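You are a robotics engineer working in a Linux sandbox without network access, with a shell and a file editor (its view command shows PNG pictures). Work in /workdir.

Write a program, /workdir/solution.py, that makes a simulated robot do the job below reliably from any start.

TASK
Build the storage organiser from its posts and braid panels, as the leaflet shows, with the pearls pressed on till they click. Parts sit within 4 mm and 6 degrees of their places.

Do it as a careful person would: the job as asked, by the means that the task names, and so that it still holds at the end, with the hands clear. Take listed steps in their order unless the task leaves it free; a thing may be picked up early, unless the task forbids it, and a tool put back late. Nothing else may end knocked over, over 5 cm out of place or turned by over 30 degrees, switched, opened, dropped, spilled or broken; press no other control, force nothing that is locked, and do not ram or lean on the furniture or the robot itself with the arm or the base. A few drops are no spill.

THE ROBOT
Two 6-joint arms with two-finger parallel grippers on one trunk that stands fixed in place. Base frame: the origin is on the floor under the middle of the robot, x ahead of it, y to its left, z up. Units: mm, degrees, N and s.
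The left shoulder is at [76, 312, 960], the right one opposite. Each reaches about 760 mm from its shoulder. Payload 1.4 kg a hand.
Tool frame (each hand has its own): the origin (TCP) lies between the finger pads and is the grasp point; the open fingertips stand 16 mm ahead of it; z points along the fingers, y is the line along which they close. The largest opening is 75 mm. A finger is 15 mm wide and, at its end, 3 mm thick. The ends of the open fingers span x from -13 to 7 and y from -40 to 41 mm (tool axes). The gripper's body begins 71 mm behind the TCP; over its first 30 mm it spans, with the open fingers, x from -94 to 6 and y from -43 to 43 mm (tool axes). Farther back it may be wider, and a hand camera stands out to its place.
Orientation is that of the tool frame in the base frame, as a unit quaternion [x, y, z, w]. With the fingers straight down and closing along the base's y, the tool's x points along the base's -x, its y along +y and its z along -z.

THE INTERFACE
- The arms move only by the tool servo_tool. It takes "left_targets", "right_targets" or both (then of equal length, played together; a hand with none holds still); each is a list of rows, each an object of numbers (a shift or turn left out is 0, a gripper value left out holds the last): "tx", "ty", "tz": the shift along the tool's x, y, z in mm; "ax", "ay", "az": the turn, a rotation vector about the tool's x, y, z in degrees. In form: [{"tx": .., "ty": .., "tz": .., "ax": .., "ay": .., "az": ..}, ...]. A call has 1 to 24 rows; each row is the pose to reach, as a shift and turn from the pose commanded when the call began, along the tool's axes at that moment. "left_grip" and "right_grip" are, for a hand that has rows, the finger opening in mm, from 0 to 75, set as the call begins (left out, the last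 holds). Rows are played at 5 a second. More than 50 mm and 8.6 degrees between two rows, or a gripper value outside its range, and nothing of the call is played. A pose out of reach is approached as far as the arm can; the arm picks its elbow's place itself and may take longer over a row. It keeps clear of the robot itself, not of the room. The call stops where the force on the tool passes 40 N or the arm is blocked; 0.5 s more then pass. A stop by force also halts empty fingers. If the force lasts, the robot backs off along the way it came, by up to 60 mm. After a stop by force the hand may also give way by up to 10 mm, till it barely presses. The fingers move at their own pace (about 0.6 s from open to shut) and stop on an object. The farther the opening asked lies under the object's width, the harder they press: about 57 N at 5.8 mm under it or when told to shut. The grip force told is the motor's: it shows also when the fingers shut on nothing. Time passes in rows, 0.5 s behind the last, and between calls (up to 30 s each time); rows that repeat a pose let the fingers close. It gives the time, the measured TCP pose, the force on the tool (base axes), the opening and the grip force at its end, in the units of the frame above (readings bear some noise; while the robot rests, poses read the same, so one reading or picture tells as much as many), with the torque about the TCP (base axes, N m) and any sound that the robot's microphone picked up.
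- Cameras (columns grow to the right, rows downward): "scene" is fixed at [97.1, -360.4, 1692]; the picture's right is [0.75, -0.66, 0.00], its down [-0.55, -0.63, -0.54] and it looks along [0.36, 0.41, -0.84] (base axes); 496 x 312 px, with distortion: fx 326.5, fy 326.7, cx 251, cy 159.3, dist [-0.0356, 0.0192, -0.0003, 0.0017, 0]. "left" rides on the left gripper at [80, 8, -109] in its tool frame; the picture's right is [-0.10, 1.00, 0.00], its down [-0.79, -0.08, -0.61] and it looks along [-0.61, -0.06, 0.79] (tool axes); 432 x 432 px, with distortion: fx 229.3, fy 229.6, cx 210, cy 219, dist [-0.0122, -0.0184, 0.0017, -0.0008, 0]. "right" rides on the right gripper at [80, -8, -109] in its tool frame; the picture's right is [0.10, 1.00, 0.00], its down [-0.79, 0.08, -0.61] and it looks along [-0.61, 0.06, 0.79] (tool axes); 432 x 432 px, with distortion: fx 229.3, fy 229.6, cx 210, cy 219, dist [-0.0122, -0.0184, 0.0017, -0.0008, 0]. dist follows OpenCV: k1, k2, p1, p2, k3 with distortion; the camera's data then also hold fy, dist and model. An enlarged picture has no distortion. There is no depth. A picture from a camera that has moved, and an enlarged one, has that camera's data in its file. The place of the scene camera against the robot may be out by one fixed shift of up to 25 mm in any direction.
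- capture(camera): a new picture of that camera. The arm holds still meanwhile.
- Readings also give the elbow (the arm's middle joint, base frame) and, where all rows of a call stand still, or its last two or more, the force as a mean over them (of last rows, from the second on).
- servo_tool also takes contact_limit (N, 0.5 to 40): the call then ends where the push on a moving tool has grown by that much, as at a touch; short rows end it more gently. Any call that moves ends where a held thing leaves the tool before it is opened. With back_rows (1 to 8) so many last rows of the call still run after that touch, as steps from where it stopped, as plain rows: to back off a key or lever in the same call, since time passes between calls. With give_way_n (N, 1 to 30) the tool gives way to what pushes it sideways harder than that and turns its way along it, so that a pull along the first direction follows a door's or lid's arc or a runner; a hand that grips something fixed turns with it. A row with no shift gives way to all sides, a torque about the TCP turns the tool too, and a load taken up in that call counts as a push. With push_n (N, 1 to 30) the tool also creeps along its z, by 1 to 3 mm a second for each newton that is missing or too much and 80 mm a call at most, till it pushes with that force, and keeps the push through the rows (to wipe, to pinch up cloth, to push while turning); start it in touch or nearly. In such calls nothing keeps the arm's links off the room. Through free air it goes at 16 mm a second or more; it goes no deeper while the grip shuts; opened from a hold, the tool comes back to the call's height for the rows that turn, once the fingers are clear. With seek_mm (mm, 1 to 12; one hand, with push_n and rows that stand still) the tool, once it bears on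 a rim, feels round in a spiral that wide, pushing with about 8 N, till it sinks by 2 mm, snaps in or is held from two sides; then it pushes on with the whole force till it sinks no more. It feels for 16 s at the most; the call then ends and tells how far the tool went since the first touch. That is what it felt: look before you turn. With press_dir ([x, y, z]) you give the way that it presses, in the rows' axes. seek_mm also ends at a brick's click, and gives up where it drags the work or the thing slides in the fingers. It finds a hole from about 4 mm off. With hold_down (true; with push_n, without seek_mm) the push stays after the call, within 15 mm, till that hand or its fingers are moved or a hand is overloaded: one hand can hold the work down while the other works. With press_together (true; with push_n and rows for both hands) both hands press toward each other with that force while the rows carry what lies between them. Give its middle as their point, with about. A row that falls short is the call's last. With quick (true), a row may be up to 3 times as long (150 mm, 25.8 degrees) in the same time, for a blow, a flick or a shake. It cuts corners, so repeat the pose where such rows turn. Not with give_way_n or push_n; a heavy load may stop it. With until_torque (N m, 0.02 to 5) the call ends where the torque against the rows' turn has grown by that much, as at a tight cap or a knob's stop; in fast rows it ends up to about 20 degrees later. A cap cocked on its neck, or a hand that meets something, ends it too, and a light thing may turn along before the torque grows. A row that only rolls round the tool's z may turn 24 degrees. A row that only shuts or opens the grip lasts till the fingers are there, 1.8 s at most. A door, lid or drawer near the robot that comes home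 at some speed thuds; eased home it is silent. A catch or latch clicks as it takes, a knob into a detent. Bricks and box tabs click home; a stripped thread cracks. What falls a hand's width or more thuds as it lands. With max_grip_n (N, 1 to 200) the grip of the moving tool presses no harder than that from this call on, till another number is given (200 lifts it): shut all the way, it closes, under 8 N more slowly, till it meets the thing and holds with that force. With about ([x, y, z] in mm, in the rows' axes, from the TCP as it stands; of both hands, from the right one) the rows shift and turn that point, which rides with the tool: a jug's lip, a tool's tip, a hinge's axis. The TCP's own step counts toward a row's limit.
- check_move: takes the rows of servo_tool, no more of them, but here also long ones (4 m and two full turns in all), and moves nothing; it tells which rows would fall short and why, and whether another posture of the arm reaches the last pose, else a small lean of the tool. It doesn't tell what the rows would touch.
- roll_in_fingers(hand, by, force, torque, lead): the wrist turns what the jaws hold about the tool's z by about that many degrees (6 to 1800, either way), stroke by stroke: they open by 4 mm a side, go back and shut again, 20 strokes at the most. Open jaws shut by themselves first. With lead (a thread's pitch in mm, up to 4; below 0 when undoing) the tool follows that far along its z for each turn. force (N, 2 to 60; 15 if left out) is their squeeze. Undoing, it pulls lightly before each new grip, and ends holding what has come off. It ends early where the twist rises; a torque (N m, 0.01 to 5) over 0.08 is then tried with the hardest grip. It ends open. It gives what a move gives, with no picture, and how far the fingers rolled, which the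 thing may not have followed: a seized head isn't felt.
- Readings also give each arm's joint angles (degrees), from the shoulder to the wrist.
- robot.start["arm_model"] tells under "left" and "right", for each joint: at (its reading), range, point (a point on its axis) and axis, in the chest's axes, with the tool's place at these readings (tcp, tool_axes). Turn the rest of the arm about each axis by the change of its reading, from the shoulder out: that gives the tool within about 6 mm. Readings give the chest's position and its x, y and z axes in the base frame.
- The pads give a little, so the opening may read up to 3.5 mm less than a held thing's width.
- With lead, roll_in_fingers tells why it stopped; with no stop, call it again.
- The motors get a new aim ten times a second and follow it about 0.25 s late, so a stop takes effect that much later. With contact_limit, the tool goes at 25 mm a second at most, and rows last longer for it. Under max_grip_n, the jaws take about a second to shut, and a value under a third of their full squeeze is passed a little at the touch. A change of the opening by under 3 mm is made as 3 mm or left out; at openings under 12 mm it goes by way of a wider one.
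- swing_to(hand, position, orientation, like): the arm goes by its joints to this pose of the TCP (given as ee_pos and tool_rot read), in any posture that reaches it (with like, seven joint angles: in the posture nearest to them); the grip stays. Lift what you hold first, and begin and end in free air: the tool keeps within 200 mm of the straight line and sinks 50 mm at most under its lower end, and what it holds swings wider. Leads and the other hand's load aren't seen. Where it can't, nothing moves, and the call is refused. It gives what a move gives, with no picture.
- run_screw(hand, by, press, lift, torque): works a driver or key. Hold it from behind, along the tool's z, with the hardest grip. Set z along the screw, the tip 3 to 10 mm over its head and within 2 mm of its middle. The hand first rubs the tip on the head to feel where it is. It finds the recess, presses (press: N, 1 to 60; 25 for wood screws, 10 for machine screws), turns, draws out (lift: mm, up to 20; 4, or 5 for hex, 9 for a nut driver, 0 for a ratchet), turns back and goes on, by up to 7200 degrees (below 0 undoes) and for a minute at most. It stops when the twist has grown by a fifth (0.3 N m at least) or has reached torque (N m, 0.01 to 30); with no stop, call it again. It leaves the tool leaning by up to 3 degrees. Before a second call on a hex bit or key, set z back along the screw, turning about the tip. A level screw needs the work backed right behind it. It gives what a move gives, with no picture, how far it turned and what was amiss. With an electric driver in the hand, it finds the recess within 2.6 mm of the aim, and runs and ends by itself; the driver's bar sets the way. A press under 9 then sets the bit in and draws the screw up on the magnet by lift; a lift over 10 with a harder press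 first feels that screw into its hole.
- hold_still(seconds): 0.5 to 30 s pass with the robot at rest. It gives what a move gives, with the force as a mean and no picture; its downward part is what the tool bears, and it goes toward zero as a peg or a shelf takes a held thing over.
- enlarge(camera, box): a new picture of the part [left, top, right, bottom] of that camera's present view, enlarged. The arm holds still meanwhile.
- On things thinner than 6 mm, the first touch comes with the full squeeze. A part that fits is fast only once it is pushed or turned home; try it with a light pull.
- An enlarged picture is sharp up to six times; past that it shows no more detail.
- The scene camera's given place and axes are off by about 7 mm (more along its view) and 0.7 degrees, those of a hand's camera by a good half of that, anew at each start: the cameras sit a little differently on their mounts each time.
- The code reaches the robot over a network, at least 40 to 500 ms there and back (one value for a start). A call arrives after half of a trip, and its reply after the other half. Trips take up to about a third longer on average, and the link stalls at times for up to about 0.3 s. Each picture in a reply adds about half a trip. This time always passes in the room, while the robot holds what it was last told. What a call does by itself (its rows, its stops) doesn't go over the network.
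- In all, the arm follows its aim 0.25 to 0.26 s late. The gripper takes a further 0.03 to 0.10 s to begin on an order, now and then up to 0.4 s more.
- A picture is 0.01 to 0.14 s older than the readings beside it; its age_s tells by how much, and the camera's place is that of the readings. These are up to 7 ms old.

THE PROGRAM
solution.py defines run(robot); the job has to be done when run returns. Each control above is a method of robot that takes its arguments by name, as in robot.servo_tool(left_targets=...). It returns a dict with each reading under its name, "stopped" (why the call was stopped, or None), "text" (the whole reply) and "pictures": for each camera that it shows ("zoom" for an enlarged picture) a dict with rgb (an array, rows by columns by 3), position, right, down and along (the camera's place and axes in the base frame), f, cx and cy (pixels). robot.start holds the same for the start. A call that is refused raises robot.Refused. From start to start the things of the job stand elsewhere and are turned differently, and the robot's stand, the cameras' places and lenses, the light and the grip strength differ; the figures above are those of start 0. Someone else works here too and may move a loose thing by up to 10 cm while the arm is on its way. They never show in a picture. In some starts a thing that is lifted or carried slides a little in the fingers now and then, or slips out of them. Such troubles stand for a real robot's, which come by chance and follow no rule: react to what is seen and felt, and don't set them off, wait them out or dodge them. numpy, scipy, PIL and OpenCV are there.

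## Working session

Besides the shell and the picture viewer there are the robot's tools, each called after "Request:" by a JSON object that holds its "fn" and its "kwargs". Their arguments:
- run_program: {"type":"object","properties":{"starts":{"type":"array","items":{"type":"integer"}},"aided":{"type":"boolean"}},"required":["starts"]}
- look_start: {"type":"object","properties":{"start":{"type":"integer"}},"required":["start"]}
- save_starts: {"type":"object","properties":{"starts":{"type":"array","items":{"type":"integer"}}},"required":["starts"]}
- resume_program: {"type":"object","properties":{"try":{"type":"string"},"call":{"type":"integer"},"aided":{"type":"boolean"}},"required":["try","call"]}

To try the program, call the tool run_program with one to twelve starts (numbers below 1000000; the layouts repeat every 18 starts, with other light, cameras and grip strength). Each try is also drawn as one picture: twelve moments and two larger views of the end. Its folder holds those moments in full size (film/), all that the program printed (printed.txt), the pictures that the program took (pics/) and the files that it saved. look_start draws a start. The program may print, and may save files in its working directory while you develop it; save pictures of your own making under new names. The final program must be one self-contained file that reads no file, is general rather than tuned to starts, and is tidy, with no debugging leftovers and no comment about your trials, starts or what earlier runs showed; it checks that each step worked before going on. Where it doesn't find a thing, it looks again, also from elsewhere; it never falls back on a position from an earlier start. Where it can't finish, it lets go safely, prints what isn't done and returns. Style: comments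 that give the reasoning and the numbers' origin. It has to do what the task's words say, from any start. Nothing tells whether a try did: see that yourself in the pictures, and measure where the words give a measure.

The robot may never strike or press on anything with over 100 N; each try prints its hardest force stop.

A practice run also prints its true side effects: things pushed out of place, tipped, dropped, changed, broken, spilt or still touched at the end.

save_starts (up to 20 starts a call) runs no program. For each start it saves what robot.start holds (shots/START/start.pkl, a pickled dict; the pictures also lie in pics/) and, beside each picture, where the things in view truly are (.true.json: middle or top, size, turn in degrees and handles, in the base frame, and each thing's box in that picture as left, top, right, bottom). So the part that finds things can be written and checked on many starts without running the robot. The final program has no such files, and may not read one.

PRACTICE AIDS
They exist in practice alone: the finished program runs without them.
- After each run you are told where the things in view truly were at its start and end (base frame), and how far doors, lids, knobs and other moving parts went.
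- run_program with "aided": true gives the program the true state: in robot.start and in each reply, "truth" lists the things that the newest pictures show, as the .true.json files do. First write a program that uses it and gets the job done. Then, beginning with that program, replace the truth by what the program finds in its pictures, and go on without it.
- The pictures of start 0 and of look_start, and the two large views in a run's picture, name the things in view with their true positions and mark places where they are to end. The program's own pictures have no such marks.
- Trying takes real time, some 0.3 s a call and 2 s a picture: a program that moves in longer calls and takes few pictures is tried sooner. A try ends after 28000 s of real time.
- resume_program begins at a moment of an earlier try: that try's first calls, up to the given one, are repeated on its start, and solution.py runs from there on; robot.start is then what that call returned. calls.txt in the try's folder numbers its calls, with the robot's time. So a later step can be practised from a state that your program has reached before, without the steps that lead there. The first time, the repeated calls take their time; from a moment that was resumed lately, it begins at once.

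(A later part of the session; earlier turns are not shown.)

```bash
cd /workdir && cat src/g_find.py
```

```text
# ---------------------------------------------------------------- finding things


def rectified(picture, xs, ys, z, camera=None):
    """The picture's colours on a level grid, and which of them it really shows."""
    points = np.stack(np.broadcast_arrays(xs[:, None], ys[None], z), -1).astype(float)
    local = apply(inv(picture.camera if camera is None else camera), points)
    uv = picture.pixels(local)
    seen = picture.inside(uv) & (local[..., 2] > 30)
    seen[seen] = ~picture.hidden(apply(picture.camera, local[seen]), [], 4)
    return picture.sample(uv), seen


def spot_plate(picture, shape, pitches):
    """The likeliest pose of a light plate on the dark board; the camera's pitch may be off."""
    step, rim, top = 3.0, 14, BOARD_Z + shape.height
    xs, ys = np.arange(150, 850, step), np.arange(-450, 650, step)
    reach = np.ceil(np.hypot(*shape.half[:2]) / step + 5) * step
    x, y = np.meshgrid(*[np.arange(-reach, reach + 1, step)] * 2, indexing="ij")
    best = (-np.inf, None)
    for pitch in pitches:
        camera = picture.camera @ pose(rot=turn((pitch, 0, 0)))
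        rgb, seen = rectified(picture, xs, ys, top, camera)
        light = np.log(rgb[..., 0] + 15)
        light = (np.clip(light - np.median(light[seen]), -0.6, 0.6) * seen).astype(np.float32)
        for yaw in range(-45, 46, 3):
            c, s = np.cos(np.radians(yaw)), np.sin(np.radians(yaw))
            out = np.maximum(abs(c * x + s * y) - shape.half[0], abs(c * y - s * x) - shape.half[1])
            band = np.abs(out) < rim
            template = -np.sign(out) * band
            match = cv2.matchTemplate(light, (template - band * template[band].mean()).astype(np.float32), cv2.TM_CCORR)
            i, j = np.unravel_index(match.argmax(), match.shape)
            if match[i, j] > best[0]:
                best = (match[i, j], picture.camera @ inv(camera) @ flat(xs[i] + reach, ys[j] + reach, top, yaw))
    return best[1]


def sight_plate(calibration, picture, shape, guess, reach):
    """Fits a plate's holes near guess; if they are there, the calibration learns from it."""
    plate = Body(shape, guess)
    turns = [guess @ pose(rot=turn((0, lean, yaw))) for yaw in (-3, 0, 3) for lean in (-3, 0, 3)]
    search([picture], plate, turns if reach > 10 else [guess], grid(reach, 2), 2)
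    fit = Fit([picture]).tie(plate, [15, 15, 15, 4, 4, 4]).solve((5, 3, 2, 1.5, 1))
    share, count = fit.support[plate]
    if share < 0.7 or count < 70:
        return False
    calibration.add(picture, plate, fit.information)
    return True


def aimed(arm, eye, target, swivel=0.0, lean=0.0):
    """A pose within reach whose camera, near eye, has target in the clear part of its picture."""
    for _ in range(70):
        sight = np.asarray(target, float) - eye
        tilt = np.degrees(np.arctan2(np.hypot(*sight[:2]), -sight[2])) - 20
        rot = tool_axes(np.degrees(np.arctan2(sight[1], sight[0])) + swivel, tilt, lean)
        tool = pose(eye - rot @ camera_mount(arm.side)[:3, 3], rot)
        if arm.room(tool) > 5:
            break
        eye = eye + (5 * EX if eye[0] < 215 else 0.1 * (np.array([250, 300 * arm.side, 1060]) - eye))
    return tool


def viewpoint(arm, target, across, obstacles, other_joints):
    """Where a free hand's camera best watches target, looking along the level direction across."""
    mount, points, options = camera_mount(arm.side), hand_points(arm.width), []
    for azimuth, elevation, distance, aside in itertools.product(
            range(-150, 151, 15), (20, 30, 40, 50), (200, 250, 300, 360), (-25, 0, 25)):
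        sight = turn((0, 0, azimuth)) @ turn((0, elevation, 0)) @ EX
        rot = tool_axes(azimuth + aside, 70 - elevation)
        tool = pose(target - distance * sight - rot @ mount[:3, 3], rot)
        cost = distance / 300 + elevation / 60 + abs(aside) / 200 + 0.7 / (abs(sight @ across) + 0.05)
        if (tool[1, 3] - target[1]) * arm.side > 0 and backed(tool, TOOL_LENGTH)[0, 3] > 170:
            hidden = obstacles.distances(target - np.outer(range(24, 150, 8), sight)).min() < 4
            options.append((cost + 0.6 * hidden, tool))
    for cost, tool in sorted(options, key=lambda option: option[0]):
        if (arm.room(tool) > 6 and obstacles.clearance(arm.outline(tool, points)) > 35
                and all(arms_gap(arm.joints_at(tool), joints, arm.side) > 70 for joints in other_joints)):
            return tool
    raise Trouble("there is no place to watch from")


def locate(pictures, part, reach, others=()):
    """Fits a part that rests on the table, near where it was; returns how well it matches."""
    start = part.pose
    middle = apply(start, part.shape.centre)
    frames = [pose(middle) @ flat(0, 0, 0, yaw) @ pose(-middle) @ start for yaw in (0, -8, 8)]
    step = reach / 10
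    search(pictures, part, frames, grid(reach, step), step, others)
    found, middle, best = part.pose, apply(part.pose, part.shape.centre), (-1,)
    # A picture tells little of the distance, so the fit is begun at several.
    for nearer in (0, 3, 6, -4, 11, -11):
        part.pose = shifted(found, nearer * unit(pictures[0].camera[:3, 3] - middle))
        fit = Fit(pictures, others).tie(part, [9, 9, 2, 0.4, 0.4, 20], found, axes=inv(found) @ pose(middle)).solve()
        best = max(best, (fit.support[part][0] - abs(nearer) / 150, fit.support[part], part.pose), key=lambda entry: entry[0])
        if best[0] > 0.9:
            break
    part.pose = best[2]
    return best[1]


def locate_in_stand(pictures, part, reach, others=()):
    """Seen edge on, a panel is little more than a line, so it is fitted together with its stand."""
    stand = part.stand
    part.pose = stand.pose
    shift = best_shift(pictures, [part, stand], grid(reach, 1, *stand.pose[:3, :2].T, 6), 1, [*others, part])[0]
    part.pose = stand.pose = shifted(stand.pose, shift)
    fit = Fit(pictures, others).tie(stand, [5, 5, 0.7, 0.2, 0.2, 3]).tie(part, [0.7, 1, 0.3, 0.2, 1.5, 0.7], to=stand)
    return fit.solve((3.5, 2.5, 1.5, 0.9, 0.6)).borne_out([part, stand])


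def tie_held(fit, arm, hand, slack):
    """The pads leave a part free to slide and turn in their own plane only."""
    across = 0.8 * min(slack, 1)
    sigma = [2.5 * slack, across, 2.5 * slack, across, 2 * slack, across]
    return fit.tie(arm.held, sigma, arm.grasp, to=hand, axes=inv(arm.grasp))


def find_held(arm, pictures, reach, others):
    """Seeks the held part in the fingers, first within reach (mm); returns whether it had moved much."""
    part, hand, watched = arm.held, pictures[0].hand, len(pictures) > 1
    # Its own hand sees a flat part edge on, which tells nothing of a slide.
    telling = pictures[-1:] if part.shape in FLAT else pictures

    def fitted(frame):
        part.pose = frame
        share = tie_held(Fit(pictures, others), arm, hand, 6).solve((2, 1.2, 0.8)).support[part][0]
        vivid, points = pictures[-1].leaf_match(part, np.zeros((1, 3)), others)
        return share - (points - vivid[0]) / 50, part.pose

    best, far = fitted(hand.pose @ arm.grasp), False
    # Each stage has its reach, step and largest turn. The farther off a pose is, the more clearly it has to win.
    for span, step, most, lead in ((reach, 1, 2 * int(min(reach, 6)) * watched, 0.02), (24, 2, 18, 0.08)):
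        trials, shifts = [], grid(span, step, *hand.pose[:3, [0, 2]].T)
        for angle in [0] if part.shape is PEARL else range(-most, most + 1, 2):
            frame = hand.pose @ pose(rot=turn((0, angle, 0))) @ arm.grasp
            trials.append((search(telling, part, [frame], shifts, step, others) - abs(angle) / 2000, part.pose))
        trials.sort(key=lambda trial: -trial[0])
        found = max((fitted(frame) for _, frame in trials[:3]), key=lambda result: result[0])
        if found[0] > best[0] + lead:
            best, far = found, span > 5
        if best[0] > 0.8:
            break
    # Seen edge on, one face is easily taken for the other.
    for angle in (-3, 3) if part.shape in FLAT and best[0] < 0.7 else ():
        found = fitted(best[1] @ inv(arm.grasp) @ pose(rot=turn(angle * arm.grasp[:3, 1])) @ arm.grasp)
        if found[0] > best[0] + 0.05:
            best, far = found, True
    part.pose = best[1]
    return far


def outline(pictures, shape, frames, shifts):
    """A large thing such as the board, found by its outline, or None."""
    body = Body(shape, frames[0])
    search(pictures, body, frames, shifts, 10)
    fit = Fit(pictures).tie(body, [20, 20, 0.1, 0.02, 0.02, 5]).solve((9, 6, 4, 3))
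    return body if fit.support[body][0] > 0.4 else None


def ground(plates, point):
    """The height of whatever lies under a point."""
    return max([TABLE_Z] + [plate.pose[2, 3] for plate in plates
                            if (np.abs(apply(inv(plate.pose), point)[:2]) < plate.shape.half[:2]).all()])


def votes(pictures, points, others=()):
    """The tints of points in the room, over all pictures that show them. Only what is really there agrees."""
    total, weights = np.zeros((len(points), 2)), np.full(len(points), 0.3)
    for picture in pictures:
        local = apply(inv(picture.camera), points)
        uv = picture.pixels(local)
        seen = picture.inside(uv) & (local[:, 2] > 30)
        if seen.any():
            seen[seen] = ~picture.hidden(points[seen], others, 4)
            weight = seen * np.minimum(picture.focal[0] / np.linalg.norm(local, axis=1), 1.2) ** 2
            total += weight[:, None] * picture.sample(uv, picture.tints) / 255
            weights += weight
    return (total / weights[:, None]) ** 2


WARM, LEAF = 0, 1
# Per shape: its tint, points that have it, and the turns (degrees) to try when it stands and when it lies.
LOOKS = {DARK_POST: (WARM, [(0, 0, z) for z in (-2, 18, 40, 60)], range(0, 90, 15), range(0, 360, 10)),
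         PEARL: (WARM, [(0, 0, 5)], [0], range(0, 360, 24)),
         PANEL: (LEAF, [(0, y, 32) for y in (-22, -14, 14, 22)], range(0, 180, 10)),
         DIVIDER: (WARM, [(0, y, z) for y in (-29, 29) for z in (25, 60, 95)], range(0, 180, 10))}


def candidates(pictures, shape, lean, spot, level):
    """Poses at which a shape would rest on this level, cover a spot and agree best with the tints."""
    tint, marks, *turns = LOOKS[shape]
    half = np.abs(turn((0, lean, 0))) @ shape.half
    cover = grid(half[0] + 6, max(4, half.max() / 9), second_reach=half[1] + 4)
    frames = [flat(*spot[:2], level + half[2], yaw) for yaw in turns[lean > 0]]
    shifts = np.array([cover @ frame[:3, :3].T for frame in frames])
    frames = [frame @ pose(rot=turn((0, lean, 0))) @ pose(-shape.centre) for frame in frames]
    points = np.array([apply(frame, marks) for frame in frames])[:, None] + shifts[:, :, None]
    match = np.sqrt(votes(pictures, points.reshape(-1, 3))[:, tint]).reshape(points.shape[:-1]).mean(2) ** 2
    best = match.max(1)
    chosen = np.argsort(-best)[:6 if half.max() > 2 * half[:2].min() + 25 or lean and shape is not PEARL else None]
    return [shifted(frames[k], shifts[k, match[k].argmax()]) for k in chosen
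            if best[k] > max(0.8 * best.max(), (0.27, 0.08)[tint])]


def tumbled(pictures, shape, spot, known):
    """Poses at which a flat part, leaning any way, would cover a spot, touch something and agree best with the tints."""
    tint, marks = LOOKS[shape][:2]
    cells = np.stack(np.meshgrid(*[np.arange(-108, 109, 4)] * 3, indexing="ij"), -1)
    near = np.linalg.norm(cells, axis=-1) < np.linalg.norm(np.ptp(marks, axis=0)) + 16
    table = np.zeros(near.shape)
    table[near] = np.sqrt(votes(pictures, spot + cells[near])[:, tint])
    low, high = np.min(marks, 0) - 4, np.max(marks, 0) + 4
    anchors = np.array(list(itertools.product(*(np.linspace(a, b, min(13, int((b - a) / 4) + 1)) for a, b in zip(low, high)))))
    offsets, found = (np.array(marks) - anchors[:, None]) / 4, []
    for angles in itertools.product(range(0, 180, 10), range(-75, 91, 15), range(0, 180 if shape is PANEL else 360, 15)):
        rot = Rotation.from_euler("ZXY", angles, degrees=True).as_matrix()
        match = table[tuple(np.rint(offsets @ rot.T).astype(int).T + 27)].mean(0)
        found.append((match.max(), pose(spot - rot @ anchors[match.argmax()], rot)))
    found.sort(key=lambda entry: -entry[0])
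    skin = shape.skin()[::3]
    resting = (frame for match, frame in found[:600]
               if match ** 2 > (0.27, 0.08)[tint] and -8 < known.clearance(apply(frame, skin)) < 7)
    return list(itertools.islice(resting, 50))


def clearest(pictures, spot, others):
    """The six pictures that show a spot largest and least hidden."""
    points = spot + np.outer([0, 12, 25], EZ)
    pictures = [p for p in pictures if p.inside(p.project(points), 8).any()]
    sizes = [p.scale(spot) * np.mean(p.inside(p.project(points), 8) & ~p.hidden(points, others)) for p in pictures]
    return [pictures[k] for k in np.argsort(sizes)[:-7:-1] if sizes[k] > 0]


def settle(pictures, part, others, fallen=False):
    """Fits a resting part to several pictures; returns the share of its edges that they bear out."""
    own = [copy.copy(picture) for picture in pictures]
    for picture in own:
        picture.hand = copy.copy(picture.hand)
    level = inv(part.pose) @ pose(apply(part.pose, part.shape.centre))
    # A panel's rows of rope look alike, so its height is not left to the fit.
    sigma = [9, 9, 9, 15, 15, 20] if fallen else [9, 9, 0.1 if part.shape is PANEL else 2, 0.5, 0.5, 20]
    fit = Fit(own, others).tie_hands(1, 0.2).tie(part, sigma, axes=level)
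    share, count = fit.solve((5, 4, 3, 2, 1.5, 1) if fallen else (4, 2.5, 1.5, 1)).support[part]
    return count / (count / max(share, 0.01) + 15 * len(pictures))


def identify(pictures, spot, shapes, plates, others, fallen):
    """The part that best explains a tinted spot, or None."""
    found, known = [], Obstacles(others)
    for shape in shapes:
        if fallen:
            ways = [[frame] for frame in tumbled(pictures, shape, spot, Obstacles(others + plates))]
        else:
            ways = [candidates(pictures, shape, lean, spot, level) for lean in (0, 90)[:1 + (shape not in FLAT)]
                    for level in {ground(plates, spot + aside) for aside in grid(8, 8)}]
        shifts = np.vstack([grid(6, 3) + z * EZ for z in (-4, 0, 4)]) if fallen else grid(9, 2.25)
        for frames in ways:
            frames = [frame for frame in frames if known.distances(apply(frame, LOOKS[shape][1])).min() > -4 * fallen]
            if frames:
                body = Body(shape, frames[0])
                found.append((search(pictures[:4], body, frames, shifts, 3 + fallen, others), body))
    found.sort(key=lambda entry: -entry[0])
    found = [(settle(pictures, body, others, fallen), body) for score, body in found[:3 + 3 * fallen]
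             if score > max(0.2, 0.75 * found[0][0])]
    share, body = max(found, key=lambda entry: entry[0], default=(0, None))
    DEBUG[:] = found  #D
    if share > 0.5 and known.distances(apply(body.pose, LOOKS[body.shape][1])).min() > (-2 if fallen else 2):
        return body
    return None


def colours(pictures, part, marks, others):
    """Red over green and green over blue (as logarithms) at points of a part, in each picture that shows them."""
    points, seen = apply(part.pose, marks), [(99, 99, 99)]
    for picture in pictures:
        uv = picture.project(points)
        seen += list(picture.sample(uv)[picture.inside(uv) & ~picture.hidden(points, others)])
    return -np.diff(np.log(np.array(seen) + 10))


def shade(pictures, part, others):
    """Above zero for a light post or a red panel, below it for a dark post or a green panel."""
    if part.shape is PANEL:
        face = colours(pictures, part, grid(28, 2, EY, EZ, 10) + 32 * EZ, others)
        return np.percentile(face[:, 0], (4, 96)).sum() - 0.15
    # Light wood is yellower than dark wood, and the stud is gold.
    wood, stud = (np.median(np.diff(colours(pictures, part, np.outer(heights, EZ), others)))
                  for heights in (range(5, 64, 6), (69, 71, 73)))
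    return wood + stud / 2 - 0.15


KINDS = {DARK_POST: ("dark post", "light post"), PANEL: ("green panel", "red panel"),
         PEARL: ("pearl",), DIVIDER: ("divider",)}


def detect(pictures, wanted, area, plates, known, untouched):
    """Looks over an area (level points) for parts of the wanted kinds; returns them and any new stands.

    While the kit is untouched, a flat part that is upright is in a stand.
    """
    parts, stands = [], []
    for tint, heights, fallen in ((WARM, [8], False), (LEAF, [33], False),
                                  (LEAF, [5, 19, 33, 47, 61, 85], True), (WARM, [6, 24, 48, 85], True)):
        spots = np.vstack([area * (1, 1, 0) + (BOARD_Z + height) * EZ for height in heights])
        score = None
        while True:
            shapes = [shape for shape, kinds in KINDS.items()
                      if sum(map(wanted.count, kinds)) > sum(part.shape is shape for part in parts)
                      and (tint == WARM and not fallen or shape in FLAT and LOOKS[shape][0] == tint)]
            if not shapes:
                break
            others = known + parts + stands
            if score is None:
                score = votes(pictures, spots)[:, tint]
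                spots, score = spots[score > 0.1], score[score > 0.1]
                near = cKDTree(spots).query_ball_point(spots, 6.5)
                score = np.array([score[k].sum() / 9 for k in near]) * (Obstacles(others).distances(spots) > 6)
            if not len(score) or score.max() < 0.12:
                break
            spot = spots[score.argmax()]
            score[np.linalg.norm(spots - spot, axis=1) < 16] = 0
            clear = clearest(pictures, spot, others)
            part = identify(clear, spot, shapes, plates, others, fallen)
            DEBUG2.append((tint, fallen, spot, part, [(round(float(a), 2), KINDS[b.shape][0][:5], int(lean_of(b.pose) > 45)) for a, b in DEBUG]))  #D
            if part:
                part.shade = shade(clear, part, others) if len(KINDS[part.shape]) > 1 else 0
                parts.append(part)
                new = [part]
                if part.shape in FLAT and untouched and not fallen:
                    part.stand = Body(STAND, flat(*part.pose[:3, 3], yaw_of(part.pose)))
                    stands.append(part.stand)
                    new.append(part.stand)
                    locate_in_stand(clear, part, 6, others)
                # What lies behind the new part only seemed tinted.
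                behind = (score > 0.12) & (np.linalg.norm(spots - spot, axis=1) < 170)
                score[behind] = np.minimum(score[behind], votes(pictures, spots[behind], others + new)[:, tint])
                score[Obstacles(new).distances(spots) < 8] = 0
    for shape, kinds in KINDS.items():
        alike = sorted((part for part in parts if part.shape is shape), key=lambda part: part.shade)
        first = np.clip(sum(part.shade < 0 for part in alike), len(alike) - wanted.count(kinds[-1]), wanted.count(kinds[0]))
        for index, part in enumerate(alike):
            part.kind = kinds[0 if index < first else -1]
            part.shape = SHAPES[part.kind]
    return parts, stands


DEBUG, DEBUG2 = [], []  #D
```

```bash
cd /workdir && sed -n 1,470p src/h_job.py
```

```text
# ---------------------------------------------------------------- the job


class Place:
    """Where a part belongs, in the base's frame; it fits there at every multiple of period."""

    def __init__(self, kind, x, y, z, yaw, period):
        self.kind, self.frame, self.period, self.part = kind, flat(x, y, z, yaw), period, None


def leaflet():
    """The leaflet's steps in their order. Within a step the order is free."""
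    half = PITCH / 2
    return [[Place("light post" if y else "dark post", x, y, 0, 0, 90) for x in (half, -half) for y in (-PITCH, 0, PITCH)],
            [Place("red panel", x, y, 0, 0, 180) for x in (half, -half) for y in (half, -half)],
            [Place("green panel", 0, y, 0, 90, 180) for y in (PITCH, -PITCH)],
            [Place("divider", 0, 0, 0, 90, 180)],
            [Place("pearl", x, y, POST_HEIGHT, 0, 15) for x in (half, -half) for y in (-PITCH, PITCH)]]


# Survey views of the left arm: the camera's place and what it looks at, both from the base's
# middle, and a swivel and lean that exercise the wrist. The right arm's are their mirror image.
VIEWS = [((-250, 230, 310), (0, 0), 0, 0), ((-90, 300, 290), (0, 60), 0, 8), ((-260, -10, 260), (0, 60), 10, -8),
         ((-130, 110, 330), (0, 60), -25, 0), ((-270, 140, 215), (0, 40), 0, 10), ((-330, 260, 330), (-110, 250), 0, 0),
         ((-250, 430, 300), (-60, 240), 0, 0), ((-240, 100, 300), (-40, 290), 0, 0),
         ((-130, 280, 310), (60, 290), 0, 0), ((-110, 450, 280), (70, 270), 0, 0)]
WORK_SPOT = np.array([365.0, 20])    # with the base here, both arms reach its places with a hand that leans little


MOST_SETBACKS = 20
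POST_LEAN, POST_AIM = 13.0, 1.8      # so leaned, a tenon's corner that is aimed this far inside dips 2.3 mm into the hole


def on_board(base):
    return flat(*base[:2, 3], BASE_Z, yaw_of(base))


def leaned(hole, signs, inside, depth, lean):
    """A post that leans over one corner of its tenon, which lies so far inside the hole and so deep."""
    signs = np.r_[signs, 0]
    return (hole @ pose(signs * (TENON - inside) - depth * EZ, turn(lean * np.cross(EZ, signs)))
            @ pose(TENON_LENGTH * EZ - signs * TENON))


class Stuck(Exception):
    """The job cannot go on."""


class Job:
    def __init__(self, robot):
        self.robot, self.calibration = robot, Calibration()
        self.arms = self.left, self.right = [Arm(robot, self.calibration, side) for side in (1, -1)]
        self.steps = leaflet()
        self.places = [place for step in self.steps for place in step]
        self.base = self.board = None
        self.fixtures, self.loose = [], []
        self.slide_to = None      # where the base has yet to be slid to
        self.carrying = None      # the arm, grasp and last step for the part in hand
        self.aim = None           # the arm at work and the pose that it is making for
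        self.doubt = None         # a spot that has to be looked over
        self.setbacks = 0

    # ---- what is where

    def built(self):
        return [place.part for place in self.places if place.part]

    def bodies(self, *without):
        return [b for b in [self.base, *self.fixtures, *self.loose, *self.built()] if b not in without]

    def move_base(self, frame):
        """The base takes along what is built on it."""
        for part in self.built():
            part.pose = frame @ inv(self.base.pose) @ part.pose
        self.base.pose = frame

    def other(self, arm):
        return self.right if arm is self.left else self.left

    def obstacles(self, arm):
        other = self.other(arm)
        load = [Body(other.held.shape, other.pose @ other.grasp)] if other.held else []
        return Obstacles(self.bodies() + [Body(shape, other.pose) for shape in HAND_BOXES] + load)

    def view_from(self, arm, tool):
        try:
            arm.swing(arm.joints_at(tool))
        except self.robot.Refused:
            return None
        arm.note(self.robot.hold_still(seconds=0.7))
        return arm.look()

    def calibrate(self):
        """Finds the base and looks at it from many sides, which shows each arm's errors."""
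        calibration, pictures, close = self.calibration, [], []
        for arm in self.arms:
            arm.swing(arm.joints_at(arm.home))
        for arm in self.arms:
            own, mirror = [], np.array([1, arm.side, 1])
            for x, y, tilt in [(362, 100, 20), (330, 0, 10), (400, 200, 25), (420, 50, 30)]:
                picture = self.view_from(arm, pose((x, y * arm.side, 985), tool_axes(0, tilt)))
                if picture:
                    own.append(picture)
                    if sight_plate(calibration, picture, BASE, spot_plate(picture, BASE, (-6, -3, 0, 3, 6)), 18):
                        break
            else:
                raise Trouble("the base is not to be found")
            for index, (eye, target, swivel, lean) in enumerate(VIEWS):
                if index < 4:
                    calibration.solve()
                middle = calibration.plate(BASE)[:3, 3]
                picture = self.view_from(arm, aimed(arm, middle + mirror * eye, middle + mirror * (*target, 0),
                                                    swivel * arm.side, lean * arm.side))
                if picture:
                    own.append(picture)
                    sight_plate(calibration, picture, BASE, calibration.plate(BASE), 18)
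                    if index >= 5:
                        close += [arm.look(frame=[left, 0, left + 216, 216]) for left in (0, 216)]
            arm.swing(arm.joints_at(arm.home))
            calibration.find_mount(own)
            pictures += own
        calibration.solve(2)
        pictures = [calibration.place(picture) for picture in pictures]
        # The spare block is a second landmark, right among the loose parts.
        for picture in pictures:
            if BLOCK in calibration.plates:
                break
            if picture.side > 0:
                sight_plate(calibration, picture, BLOCK, spot_plate(picture, BLOCK, (0,)), 12)
        if BLOCK in calibration.plates:
            calibration.sightings.pop()
            for picture in pictures:
                sight_plate(calibration, picture, BLOCK, calibration.plate(BLOCK), 6)
            calibration.solve(2)
            self.fixtures.append(Body(BLOCK, calibration.plate(BLOCK)))
        self.base = Body(BASE, calibration.plate(BASE))
        return [[calibration.place(picture) for picture in group] for group in (pictures, close)]

    def survey(self):
        self.fixtures = []
        whole, close = self.calibrate()
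        base = self.base.pose
        board = outline(whole, BOARD, [flat(*base[:2, 3], BOARD_Z, yaw_of(base) + yaw) for yaw in (0, -3, 3)], grid(100, 10))
        if not board:
            raise Trouble("the work board is not to be found")
        # The leaflet leans back by 30 degrees on a low foot, somewhere behind the board.
        easel = outline(whole, LEAFLET, [board.pose @ flat(275, 0, -3, yaw) @ pose(rot=turn((0, 30, 0)))
                                         for yaw in range(-18, 19, 6)], grid(70, 10, second_reach=220))
        board.pose, self.board = flat(*board.pose[:2, 3], BOARD_Z, yaw_of(board.pose)), board
        self.fixtures += [board, easel] if easel else [board]
        self.find(whole + close, apply(board.pose, grid(280, 4, second_reach=480) + 40 * EX))
        self.slide_to = self.work_pose()

    def missing(self):
        """The kinds of the parts whose whereabouts are not known."""
        kinds = [place.kind for place in self.places if not place.part]
        for part in self.loose + [arm.held for arm in self.arms if arm.held]:
            kinds.remove(part.kind)
        return kinds

    def find(self, pictures, area):
        plates = [body for body in self.bodies() if body.shape in (BOARD, BASE, BLOCK)]
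        parts, stands = detect(pictures, self.missing(), area, plates, self.bodies(self.board), not self.built())
        self.loose += parts
        self.fixtures += stands
        self.trace("found", None, [], [(p.kind, apply(p.pose, p.shape.centre).round().tolist(), int(lean_of(p.pose))) for p in parts], self.missing())

    def look_round(self, centre):
        """Looks at a spot from four sides, forgets the parts that have gone from there, and seeks the missing ones."""
        centre = np.r_[centre[:2], BOARD_Z]
        arm = min(self.arms, key=lambda arm: np.linalg.norm(centre - arm.shoulder) + 1000 * bool(arm.held))
        self.park(self.other(arm))
        back, pictures = unit((arm.shoulder - centre) * (1, 1, 0)), []
        for azimuth, distance, height in ((-55, 170, 250), (0, 190, 240), (55, 170, 250), (0, 60, 290)):
            self.go(arm, aimed(arm, centre + distance * turn((0, 0, azimuth)) @ back + height * EZ, centre), 75)
            pictures += [arm.look(), arm.look(centre, 250)]
        if np.linalg.norm(self.base.pose[:3, 3] - centre) < 170:
            self.find_base(pictures[-2::-2])
        for part in list(self.loose):
            middle, before = apply(part.pose, part.shape.centre), part.pose
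            clear = clearest(pictures, middle, self.bodies(part))
            if np.linalg.norm(middle - centre) < 160 and len(clear) > 3:
                search(clear[:3], part, [before], grid(9, 1.5), 1.5, self.bodies(part))
                if settle(clear, part, self.bodies(part), is_fallen(part)) < 0.45:
                    self.trace("gone", clear[:2], [part], part.kind, middle)
                    self.loose.remove(part)
        self.find(pictures, centre + grid(220, 4))

    def search_table(self):
        """Panels are sought from the side of their stands, the other parts from the other side."""
        way = -1 if SHAPES[self.missing()[0]] in FLAT else 1
        for y, x in itertools.product((330, 110, -130, -330)[::way], (-90, 130)):
            if self.missing():
                self.look_round(apply(self.board.pose, (x, y, 0)))
        if self.missing():
            raise Stuck("not to be found: " + ", ".join(self.missing()))

    # ---- carrying

    def go(self, arm, tool, opening=None, make_way=True):
        """Travels to a pose, with the hand and what it holds clear of everything known."""
        points, other = hand_points(max(arm.width, opening or 0)), self.other(arm)
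        if arm.held:
            points = np.r_[points, apply(arm.grasp, arm.held.shape.skin())]
        if make_way and any(arms_gap(joints, other.joints, arm.side) < 110
                            for joints in np.linspace(arm.joints, arm.joints_at(tool), 6)[1:]):
            self.park(other)
        up, across, down = route(arm, tool, self.obstacles(arm), points)
        if up:
            arm.follow(up)
        if not arm.in_step:
            arm.swing(arm.joints)
        arm.follow(across, rest=1 if down else 3, grip=opening)
        if down:
            arm.follow(down, rest=2)
        arm.confirm(tool)

    def park(self, arm):
        if np.linalg.norm(arm.pose[:3, 3] - arm.home[:3, 3]) > 30:
            self.go(arm, arm.home, make_way=False)

    def refind(self, arm, part):
        """Looks closely at a part that is about to be taken; someone may have moved it."""
        bodies = [part, part.stand] if part.stand else [part]
        before, others = [body.pose for body in bodies], self.bodies(*bodies)
        for reach in (12, 22):
            picture = arm.look(apply(part.pose, part.shape.centre), 2 * np.linalg.norm(part.shape.half) + 2 * reach + 16)
            share, count = (locate_in_stand if part.stand else locate)([picture], part, reach, others)
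            self.trace("refind", [picture], bodies, share, count, six_of(inv(before[0]) @ part.pose))
            if share > 0.6 and count > 20:
                return
            for body, frame in zip(bodies, before):
                body.pose = frame
        raise Trouble("the %s is not where it was" % part.kind)

    def take(self, arm, part, grasp):
        middle = part.shape.centre
        offset = grasp.tool[:3, 3] - apply(part.pose, middle)
        self.aim = arm, grasp.tool
        self.go(arm, short_of(grasp.tool), grasp.opening)
        planned = part.pose
        self.refind(arm, part)
        swivel = 0 if part.shape is PEARL and is_upright(part) else turn_of(part.pose[:3, :3] @ planned[:3, :3].T)[2]
        tool = flat(*apply(part.pose, middle), swivel) @ pose(offset, grasp.tool[:3, :3])
        arm.line(tool, 10, rest=2)
        arm.confirm(tool)
        reached = arm.pose
        arm.fingers(0, max_grip_n=8 if grasp.skew else 200)
        # The pads give by about 1 mm; fingers that come in askew bear on their edges at first.
        if -3.5 < arm.width - grasp.width + 1 < 3.5 + 0.8 * grasp.skew:
            self.loose.remove(part)
            part.home = part.pose
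            arm.held, arm.grasp = part, pose((inv(reached) @ tool)[:3, 3] * (1, 0, 1)) @ grasp.held
            if grasp.skew and part.stand:
                self.ease_out(arm, reached)
                arm.fingers(0, max_grip_n=200)
            arm.line(raised(arm, reached, 25), 8)
            if grasp.skew and not part.stand:
                arm.fingers(0, max_grip_n=200)
        self.trace("took", None, [], part.kind, arm.width, six_of(inv(tool) @ reached))
        if arm.held and arm.width < 2:
            raise Trouble("the %s slipped from the fingers" % part.kind)
        if abs(arm.width - grasp.width + 1) > 3.5:
            if arm.held:
                arm.line(reached, 8)
                arm.held = None
                self.loose.append(part)
            arm.fingers(grasp.opening)
            arm.line(backed(reached, APPROACH), 10)
            raise Trouble("the fingers did not get the %s" % part.kind)
        part.stand = None

    def ease_out(self, arm, start):
        """A part that is held askew swings round as it leaves its stand, and for that moment it is loose.

        So the hand creeps past that height: the part then sinks no farther than onto the stand's top.
        """
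        heights = np.r_[4, 8, np.arange(10.5, 21, 0.6)]
        try:
            arm.follow([arm.joints_at(shifted(start, height * EZ)) for height in heights], rest=3)
        except Trouble:
            pass      # the swing may end the call; the width of the grip tells how things stand
        self.trace("eased", None, [], arm.width, six_of(inv(start) @ arm.pose), arm.reply["stopped"])

    def release(self, arm, spare=16):
        # Rows are relative, so their small errors add up; the next journey begins with a swing.
        part, arm.held, arm.in_step = arm.held, None, False
        part.pose = arm.pose @ arm.grasp
        arm.fingers(min(75, arm.width + spare))
        return part

    def landmarks(self):
        return [self.base] + [place.part for place in self.steps[0] if place.part]

    def base_fit(self, pictures, others, frame, sigma):
        """A fit of the base, which lies at frame within sigma, and of its posts, which have some play."""
        fit = Fit(pictures, others).tie(self.base, sigma, frame)
        for place in self.steps[0]:
            if place.part:
                quarters = round(yaw_of(inv(self.base.pose) @ place.part.pose) / 90)
                fit.tie(place.part, [0.4, 0.4, 0.2, 1, 1, 3], place.frame @ flat(0, 0, 0, 90 * quarters), to=self.base)
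        return fit

    def find_base(self, pictures):
        """Makes sure where the base is; it is loose, and may have been shoved or moved."""
        before, others = on_board(self.base.pose), self.built()
        for reach, step, turns in ((8, 2, (0, -3, 3)), (112, 4, range(-32, 33, 4))):
            matches = []
            for yaw in turns:
                self.move_base(before @ flat(0, 0, 0, yaw))
                shift, score = best_shift(pictures[:3], self.landmarks()[:1 if reach > 50 else None], grid(reach, step), step, others)
                matches.append((score, shifted(self.base.pose, shift)))
            self.move_base(max(matches, key=lambda match: match[0])[1])
            fit = self.base_fit(pictures, others, self.base.pose, [9, 9, 0.2, 0.1, 0.1, 5]).tie_hands(1.5, 0.3)
            share, count = fit.solve((4, 2.5, 1.5, 1)).borne_out(self.landmarks())
            self.trace("find base", pictures[:3], self.landmarks(), share, count, six_of(inv(before) @ self.base.pose))
            if share > 0.6 and count > 60:
                return True
        self.move_base(before)
        return False

    def inspect(self, arm, point, size, reach, watched=False, needed=8):
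        """Measures the held part against the base and its posts, all in the same pictures.

        The base is then put where this posture sees it. If watched, the other hand looks too.
        A small reach (mm) means that this has just been done, and only refines it.
        """
        pictures = [a.look(point, size) for a in (arm, self.other(arm))[:1 + watched]]
        hands, part, before = [picture.hand for picture in pictures], arm.held, self.base.pose
        landmarks, others, slack = self.landmarks(), self.built() + hands, min(1, reach / 6)
        if part:
            part.pose = hands[0].pose @ arm.grasp
            others.append(part)
        shift = best_shift(pictures[:1], landmarks, across_sight(pictures[0], point, reach, 1), 1, others)[0]
        self.move_base(shifted(before, shift))
        fit = self.base_fit(pictures, others, on_board(before) if slack == 1 else before,
                            slack * np.array([4, 4, 1.2, 0.25, 0.25, 1]) * max(1, reach / 9))
        if watched:
            fit.tie(hands[1], [3, 3, 2, 0.3, 0.3, 0.3], shown=False)
            shift = best_shift(pictures[1:], landmarks, across_sight(pictures[1], point, 10, 1), 1, others)[0]
            hands[1].pose = shifted(hands[1].pose, -shift)
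        if part:
            fit.solve((2, 1.2))
            far = find_held(arm, pictures, reach, others)
            tie_held(fit, arm, hands[0], 4 if far else slack)
        fit.solve((2, 1.3, 0.8, 0.6))
        share, count = fit.borne_out(landmarks)
        self.trace("inspect", pictures, fit.shown, "%.2f %d" % (share, count), "%.2f %d" % fit.support.get(part, (0, 0)), six_of(inv(before) @ self.base.pose), six_of(inv(arm.grasp) @ inv(hands[0].pose) @ part.pose) if part else "")
        if count < needed or needed and share < 0.5 or part and fit.support[part][0] < 0.5:
            self.move_base(before)
            if reach < 15:
                return self.inspect(arm, point, 300, 16, watched, needed)
            raise Trouble("the base or the held part is not as expected")
        if part:
            arm.grasp = inv(hands[0].pose) @ part.pose
        for place in self.places[len(self.steps[0]):]:
            if place.part:
                place.part.pose = self.base.pose @ place.frame

    def watch(self, arm, target, depth):
        """One camera tells little along its line of sight, so the other hand's looks across that line.

        It leaves the working hand room to come down by depth.
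        """
        other, tools = self.other(arm), [shifted(arm.pose, -share * depth * EZ) for share in (0, 0.5, 1)]
        sight = target - apply(arm.pose, self.calibration.mount[arm.side][:3, 3])
        obstacles = Obstacles(self.bodies() + [Body(shape, tools[0]) for shape in HAND_BOXES[1:]])
        self.go(other, viewpoint(other, target, unit(np.cross(EZ, sight)), obstacles, list(map(arm.joints_at, tools))),
                75, make_way=False)

    def drag(self, arm, hole, goal):
        """Slides the base to goal by the gripped post, which stands in a hole."""
        start, grip = self.base.pose, inv(self.base.pose) @ arm.pose
        shift = goal[:3, 3] - start[:3, 3]
        # The base slides at about 5 N, which the soft joints must be led by.
        lead = arm.bias(hole, 3 * unit(shift) - 1.5 * EZ)
        path = arm.straight(arm.pose, goal @ grip, 5)
        for first in range(0, len(path), 4):
            leg = path[first:first + 4]
            arm.play([joints + lead for joints in leg] + [leg[-1] + lead])
            lead = np.clip(lead + 0.5 * (leg[-1] - arm.joints), -12, 12)
        arm.play([arm.joints + share * (arm.command - arm.joints) for share in (0.6, 0.3, 0, 0)])
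        moved = arm.pose @ inv(grip)
        self.move_base(on_board(moved))

    # ---- posts

    def post_goals(self, places):
        def goals(grasp):
            # Pressing down shoves the foot away from under the wrist, so that side's corner goes first.
            wrist = apply(inv(grasp.held), WRIST)[:2]
            for place, yaw, signs in itertools.product(places, range(0, 360, 90), CORNERS):
                if (wrist * signs).max() < 25:
                    hole = self.base.pose @ place.frame @ flat(0, 0, 0, yaw)
                    poses = [leaned(hole, signs, POST_AIM, 0, POST_LEAN), hole, shifted(hole, 35 * EZ)]
                    yield (place, yaw, signs), [p @ inv(grasp.held) for p in poses], 2 * places.index(place)
        return goals

    def insert_post(self, arm, place, yaw, signs):
        """Neither tenon nor hole is chamfered, and the play is 1 mm, so the post goes in corner first."""
        corner = np.r_[TENON * np.array(signs), -TENON_LENGTH]

        def hole():
            return self.base.pose @ place.frame @ flat(0, 0, 0, yaw)

        def tool(inside, depth, lean):
            return leaned(hole(), signs, inside, depth, lean) @ inv(arm.grasp)

        def tip():
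            return apply(arm.grasp, [corner])

        def where():
            return (TENON - apply(inv(hole()) @ arm.pose, tip()[0]) * (*signs, 1)) - TENON * EZ

        def depth():
            return where()[2]

        def lower(to):
            arm.play([arm.command + arm.dip(hole()[:3, 3], to - depth())] * 3)

        def wrist_push(sideways, down):
            return arm.bias(hole()[:3, 3], hole()[:3, :3] @ (*(sideways * np.array(signs)), -down)) * WRIST_ONLY

        self.go(arm, tool(POST_AIM, -16, POST_LEAN))
        steep, watched = np.hypot(*apply(inv(arm.grasp), WRIST)[:2]) > 100, False
        for attempt in range(4):
            if (steep or attempt) and not watched:
                self.watch(arm, apply(hole(), 10 * EZ), 30)
                watched = True
            for gap, size, reach in ((7, 220, 7), (4, 70, 2))[attempt == 2:]:
                arm.poise(tool(POST_AIM, 0, POST_LEAN), tip(), gap, 2.5)
                self.inspect(arm, apply(hole(), 8 * EZ), size, reach, watched)
            if np.abs(arm.misses(tool(POST_AIM, 0, POST_LEAN), tip())[0, :2]).max() > 1:
                arm.poise(tool(POST_AIM, 0, POST_LEAN), tip(), 3, 1)
            log = [where()]  #D
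            # The corner dips in without bearing on the rim, where friction would hold it.
            lower(1.9)
            log += [where(), arm.force[2]]  #D
            if depth() < 1.2:
                lower(1.9)
                log += [where()]  #D
            # The soft wrist draws it into the hole's corner, and keeps it there while the post is set upright.
            push = wrist_push(1.5, 1.7)
            arm.play([np.where(WRIST_ONLY, arm.joints + share * push, arm.command) for share in (0.5, 1, 1)])
            log += ["side", where()]  #D
            lower(4.5)
            log += ["down", where(), arm.force[2]]  #D
            if depth() > 1.5:
                push = wrist_push(1, 1.7)
                arm.play([arm.joints_at(tool(0, 4.5 + 2.5 * t, POST_LEAN * (1 - t))) + push
                          for t in (0.15, 0.3, 0.45, 0.6, 0.8, 1, 1)])
                log += ["up", where()]  #D
            if depth() > 3.5:
                push = wrist_push(0, 4)
                arm.play([arm.joints_at(tool(0, d, 0)) + push for d in (9, 12, 15, 15.5, 15.5)])
                log += ["home", where(), arm.force[2]]  #D
            self.trace("post", None, [], apply(inv(arm.grasp), WRIST)[:2] * signs, *log)
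            if depth() > 9.5:
                return self.fitted(arm, place, yaw, watched)
            arm.line(shifted(arm.pose, (12 + depth()) * EZ), 6)
        raise Trouble("the post does not go into its hole")

    def fitted(self, arm, place, yaw, watched=False):
        """Lets go of a part that is home, and draws the hand away. A post is looked at first."""
        part, frame = arm.held, place.frame @ flat(0, 0, 0, yaw)
        arm.relax()
        if place in self.steps[0]:
            self.inspect(arm, apply(self.base.pose @ frame, 30 * EZ), 200, 3, watched, needed=0)
            error = six_of(inv(self.base.pose @ frame) @ part.pose)
            self.trace("seated", None, [], error)
```

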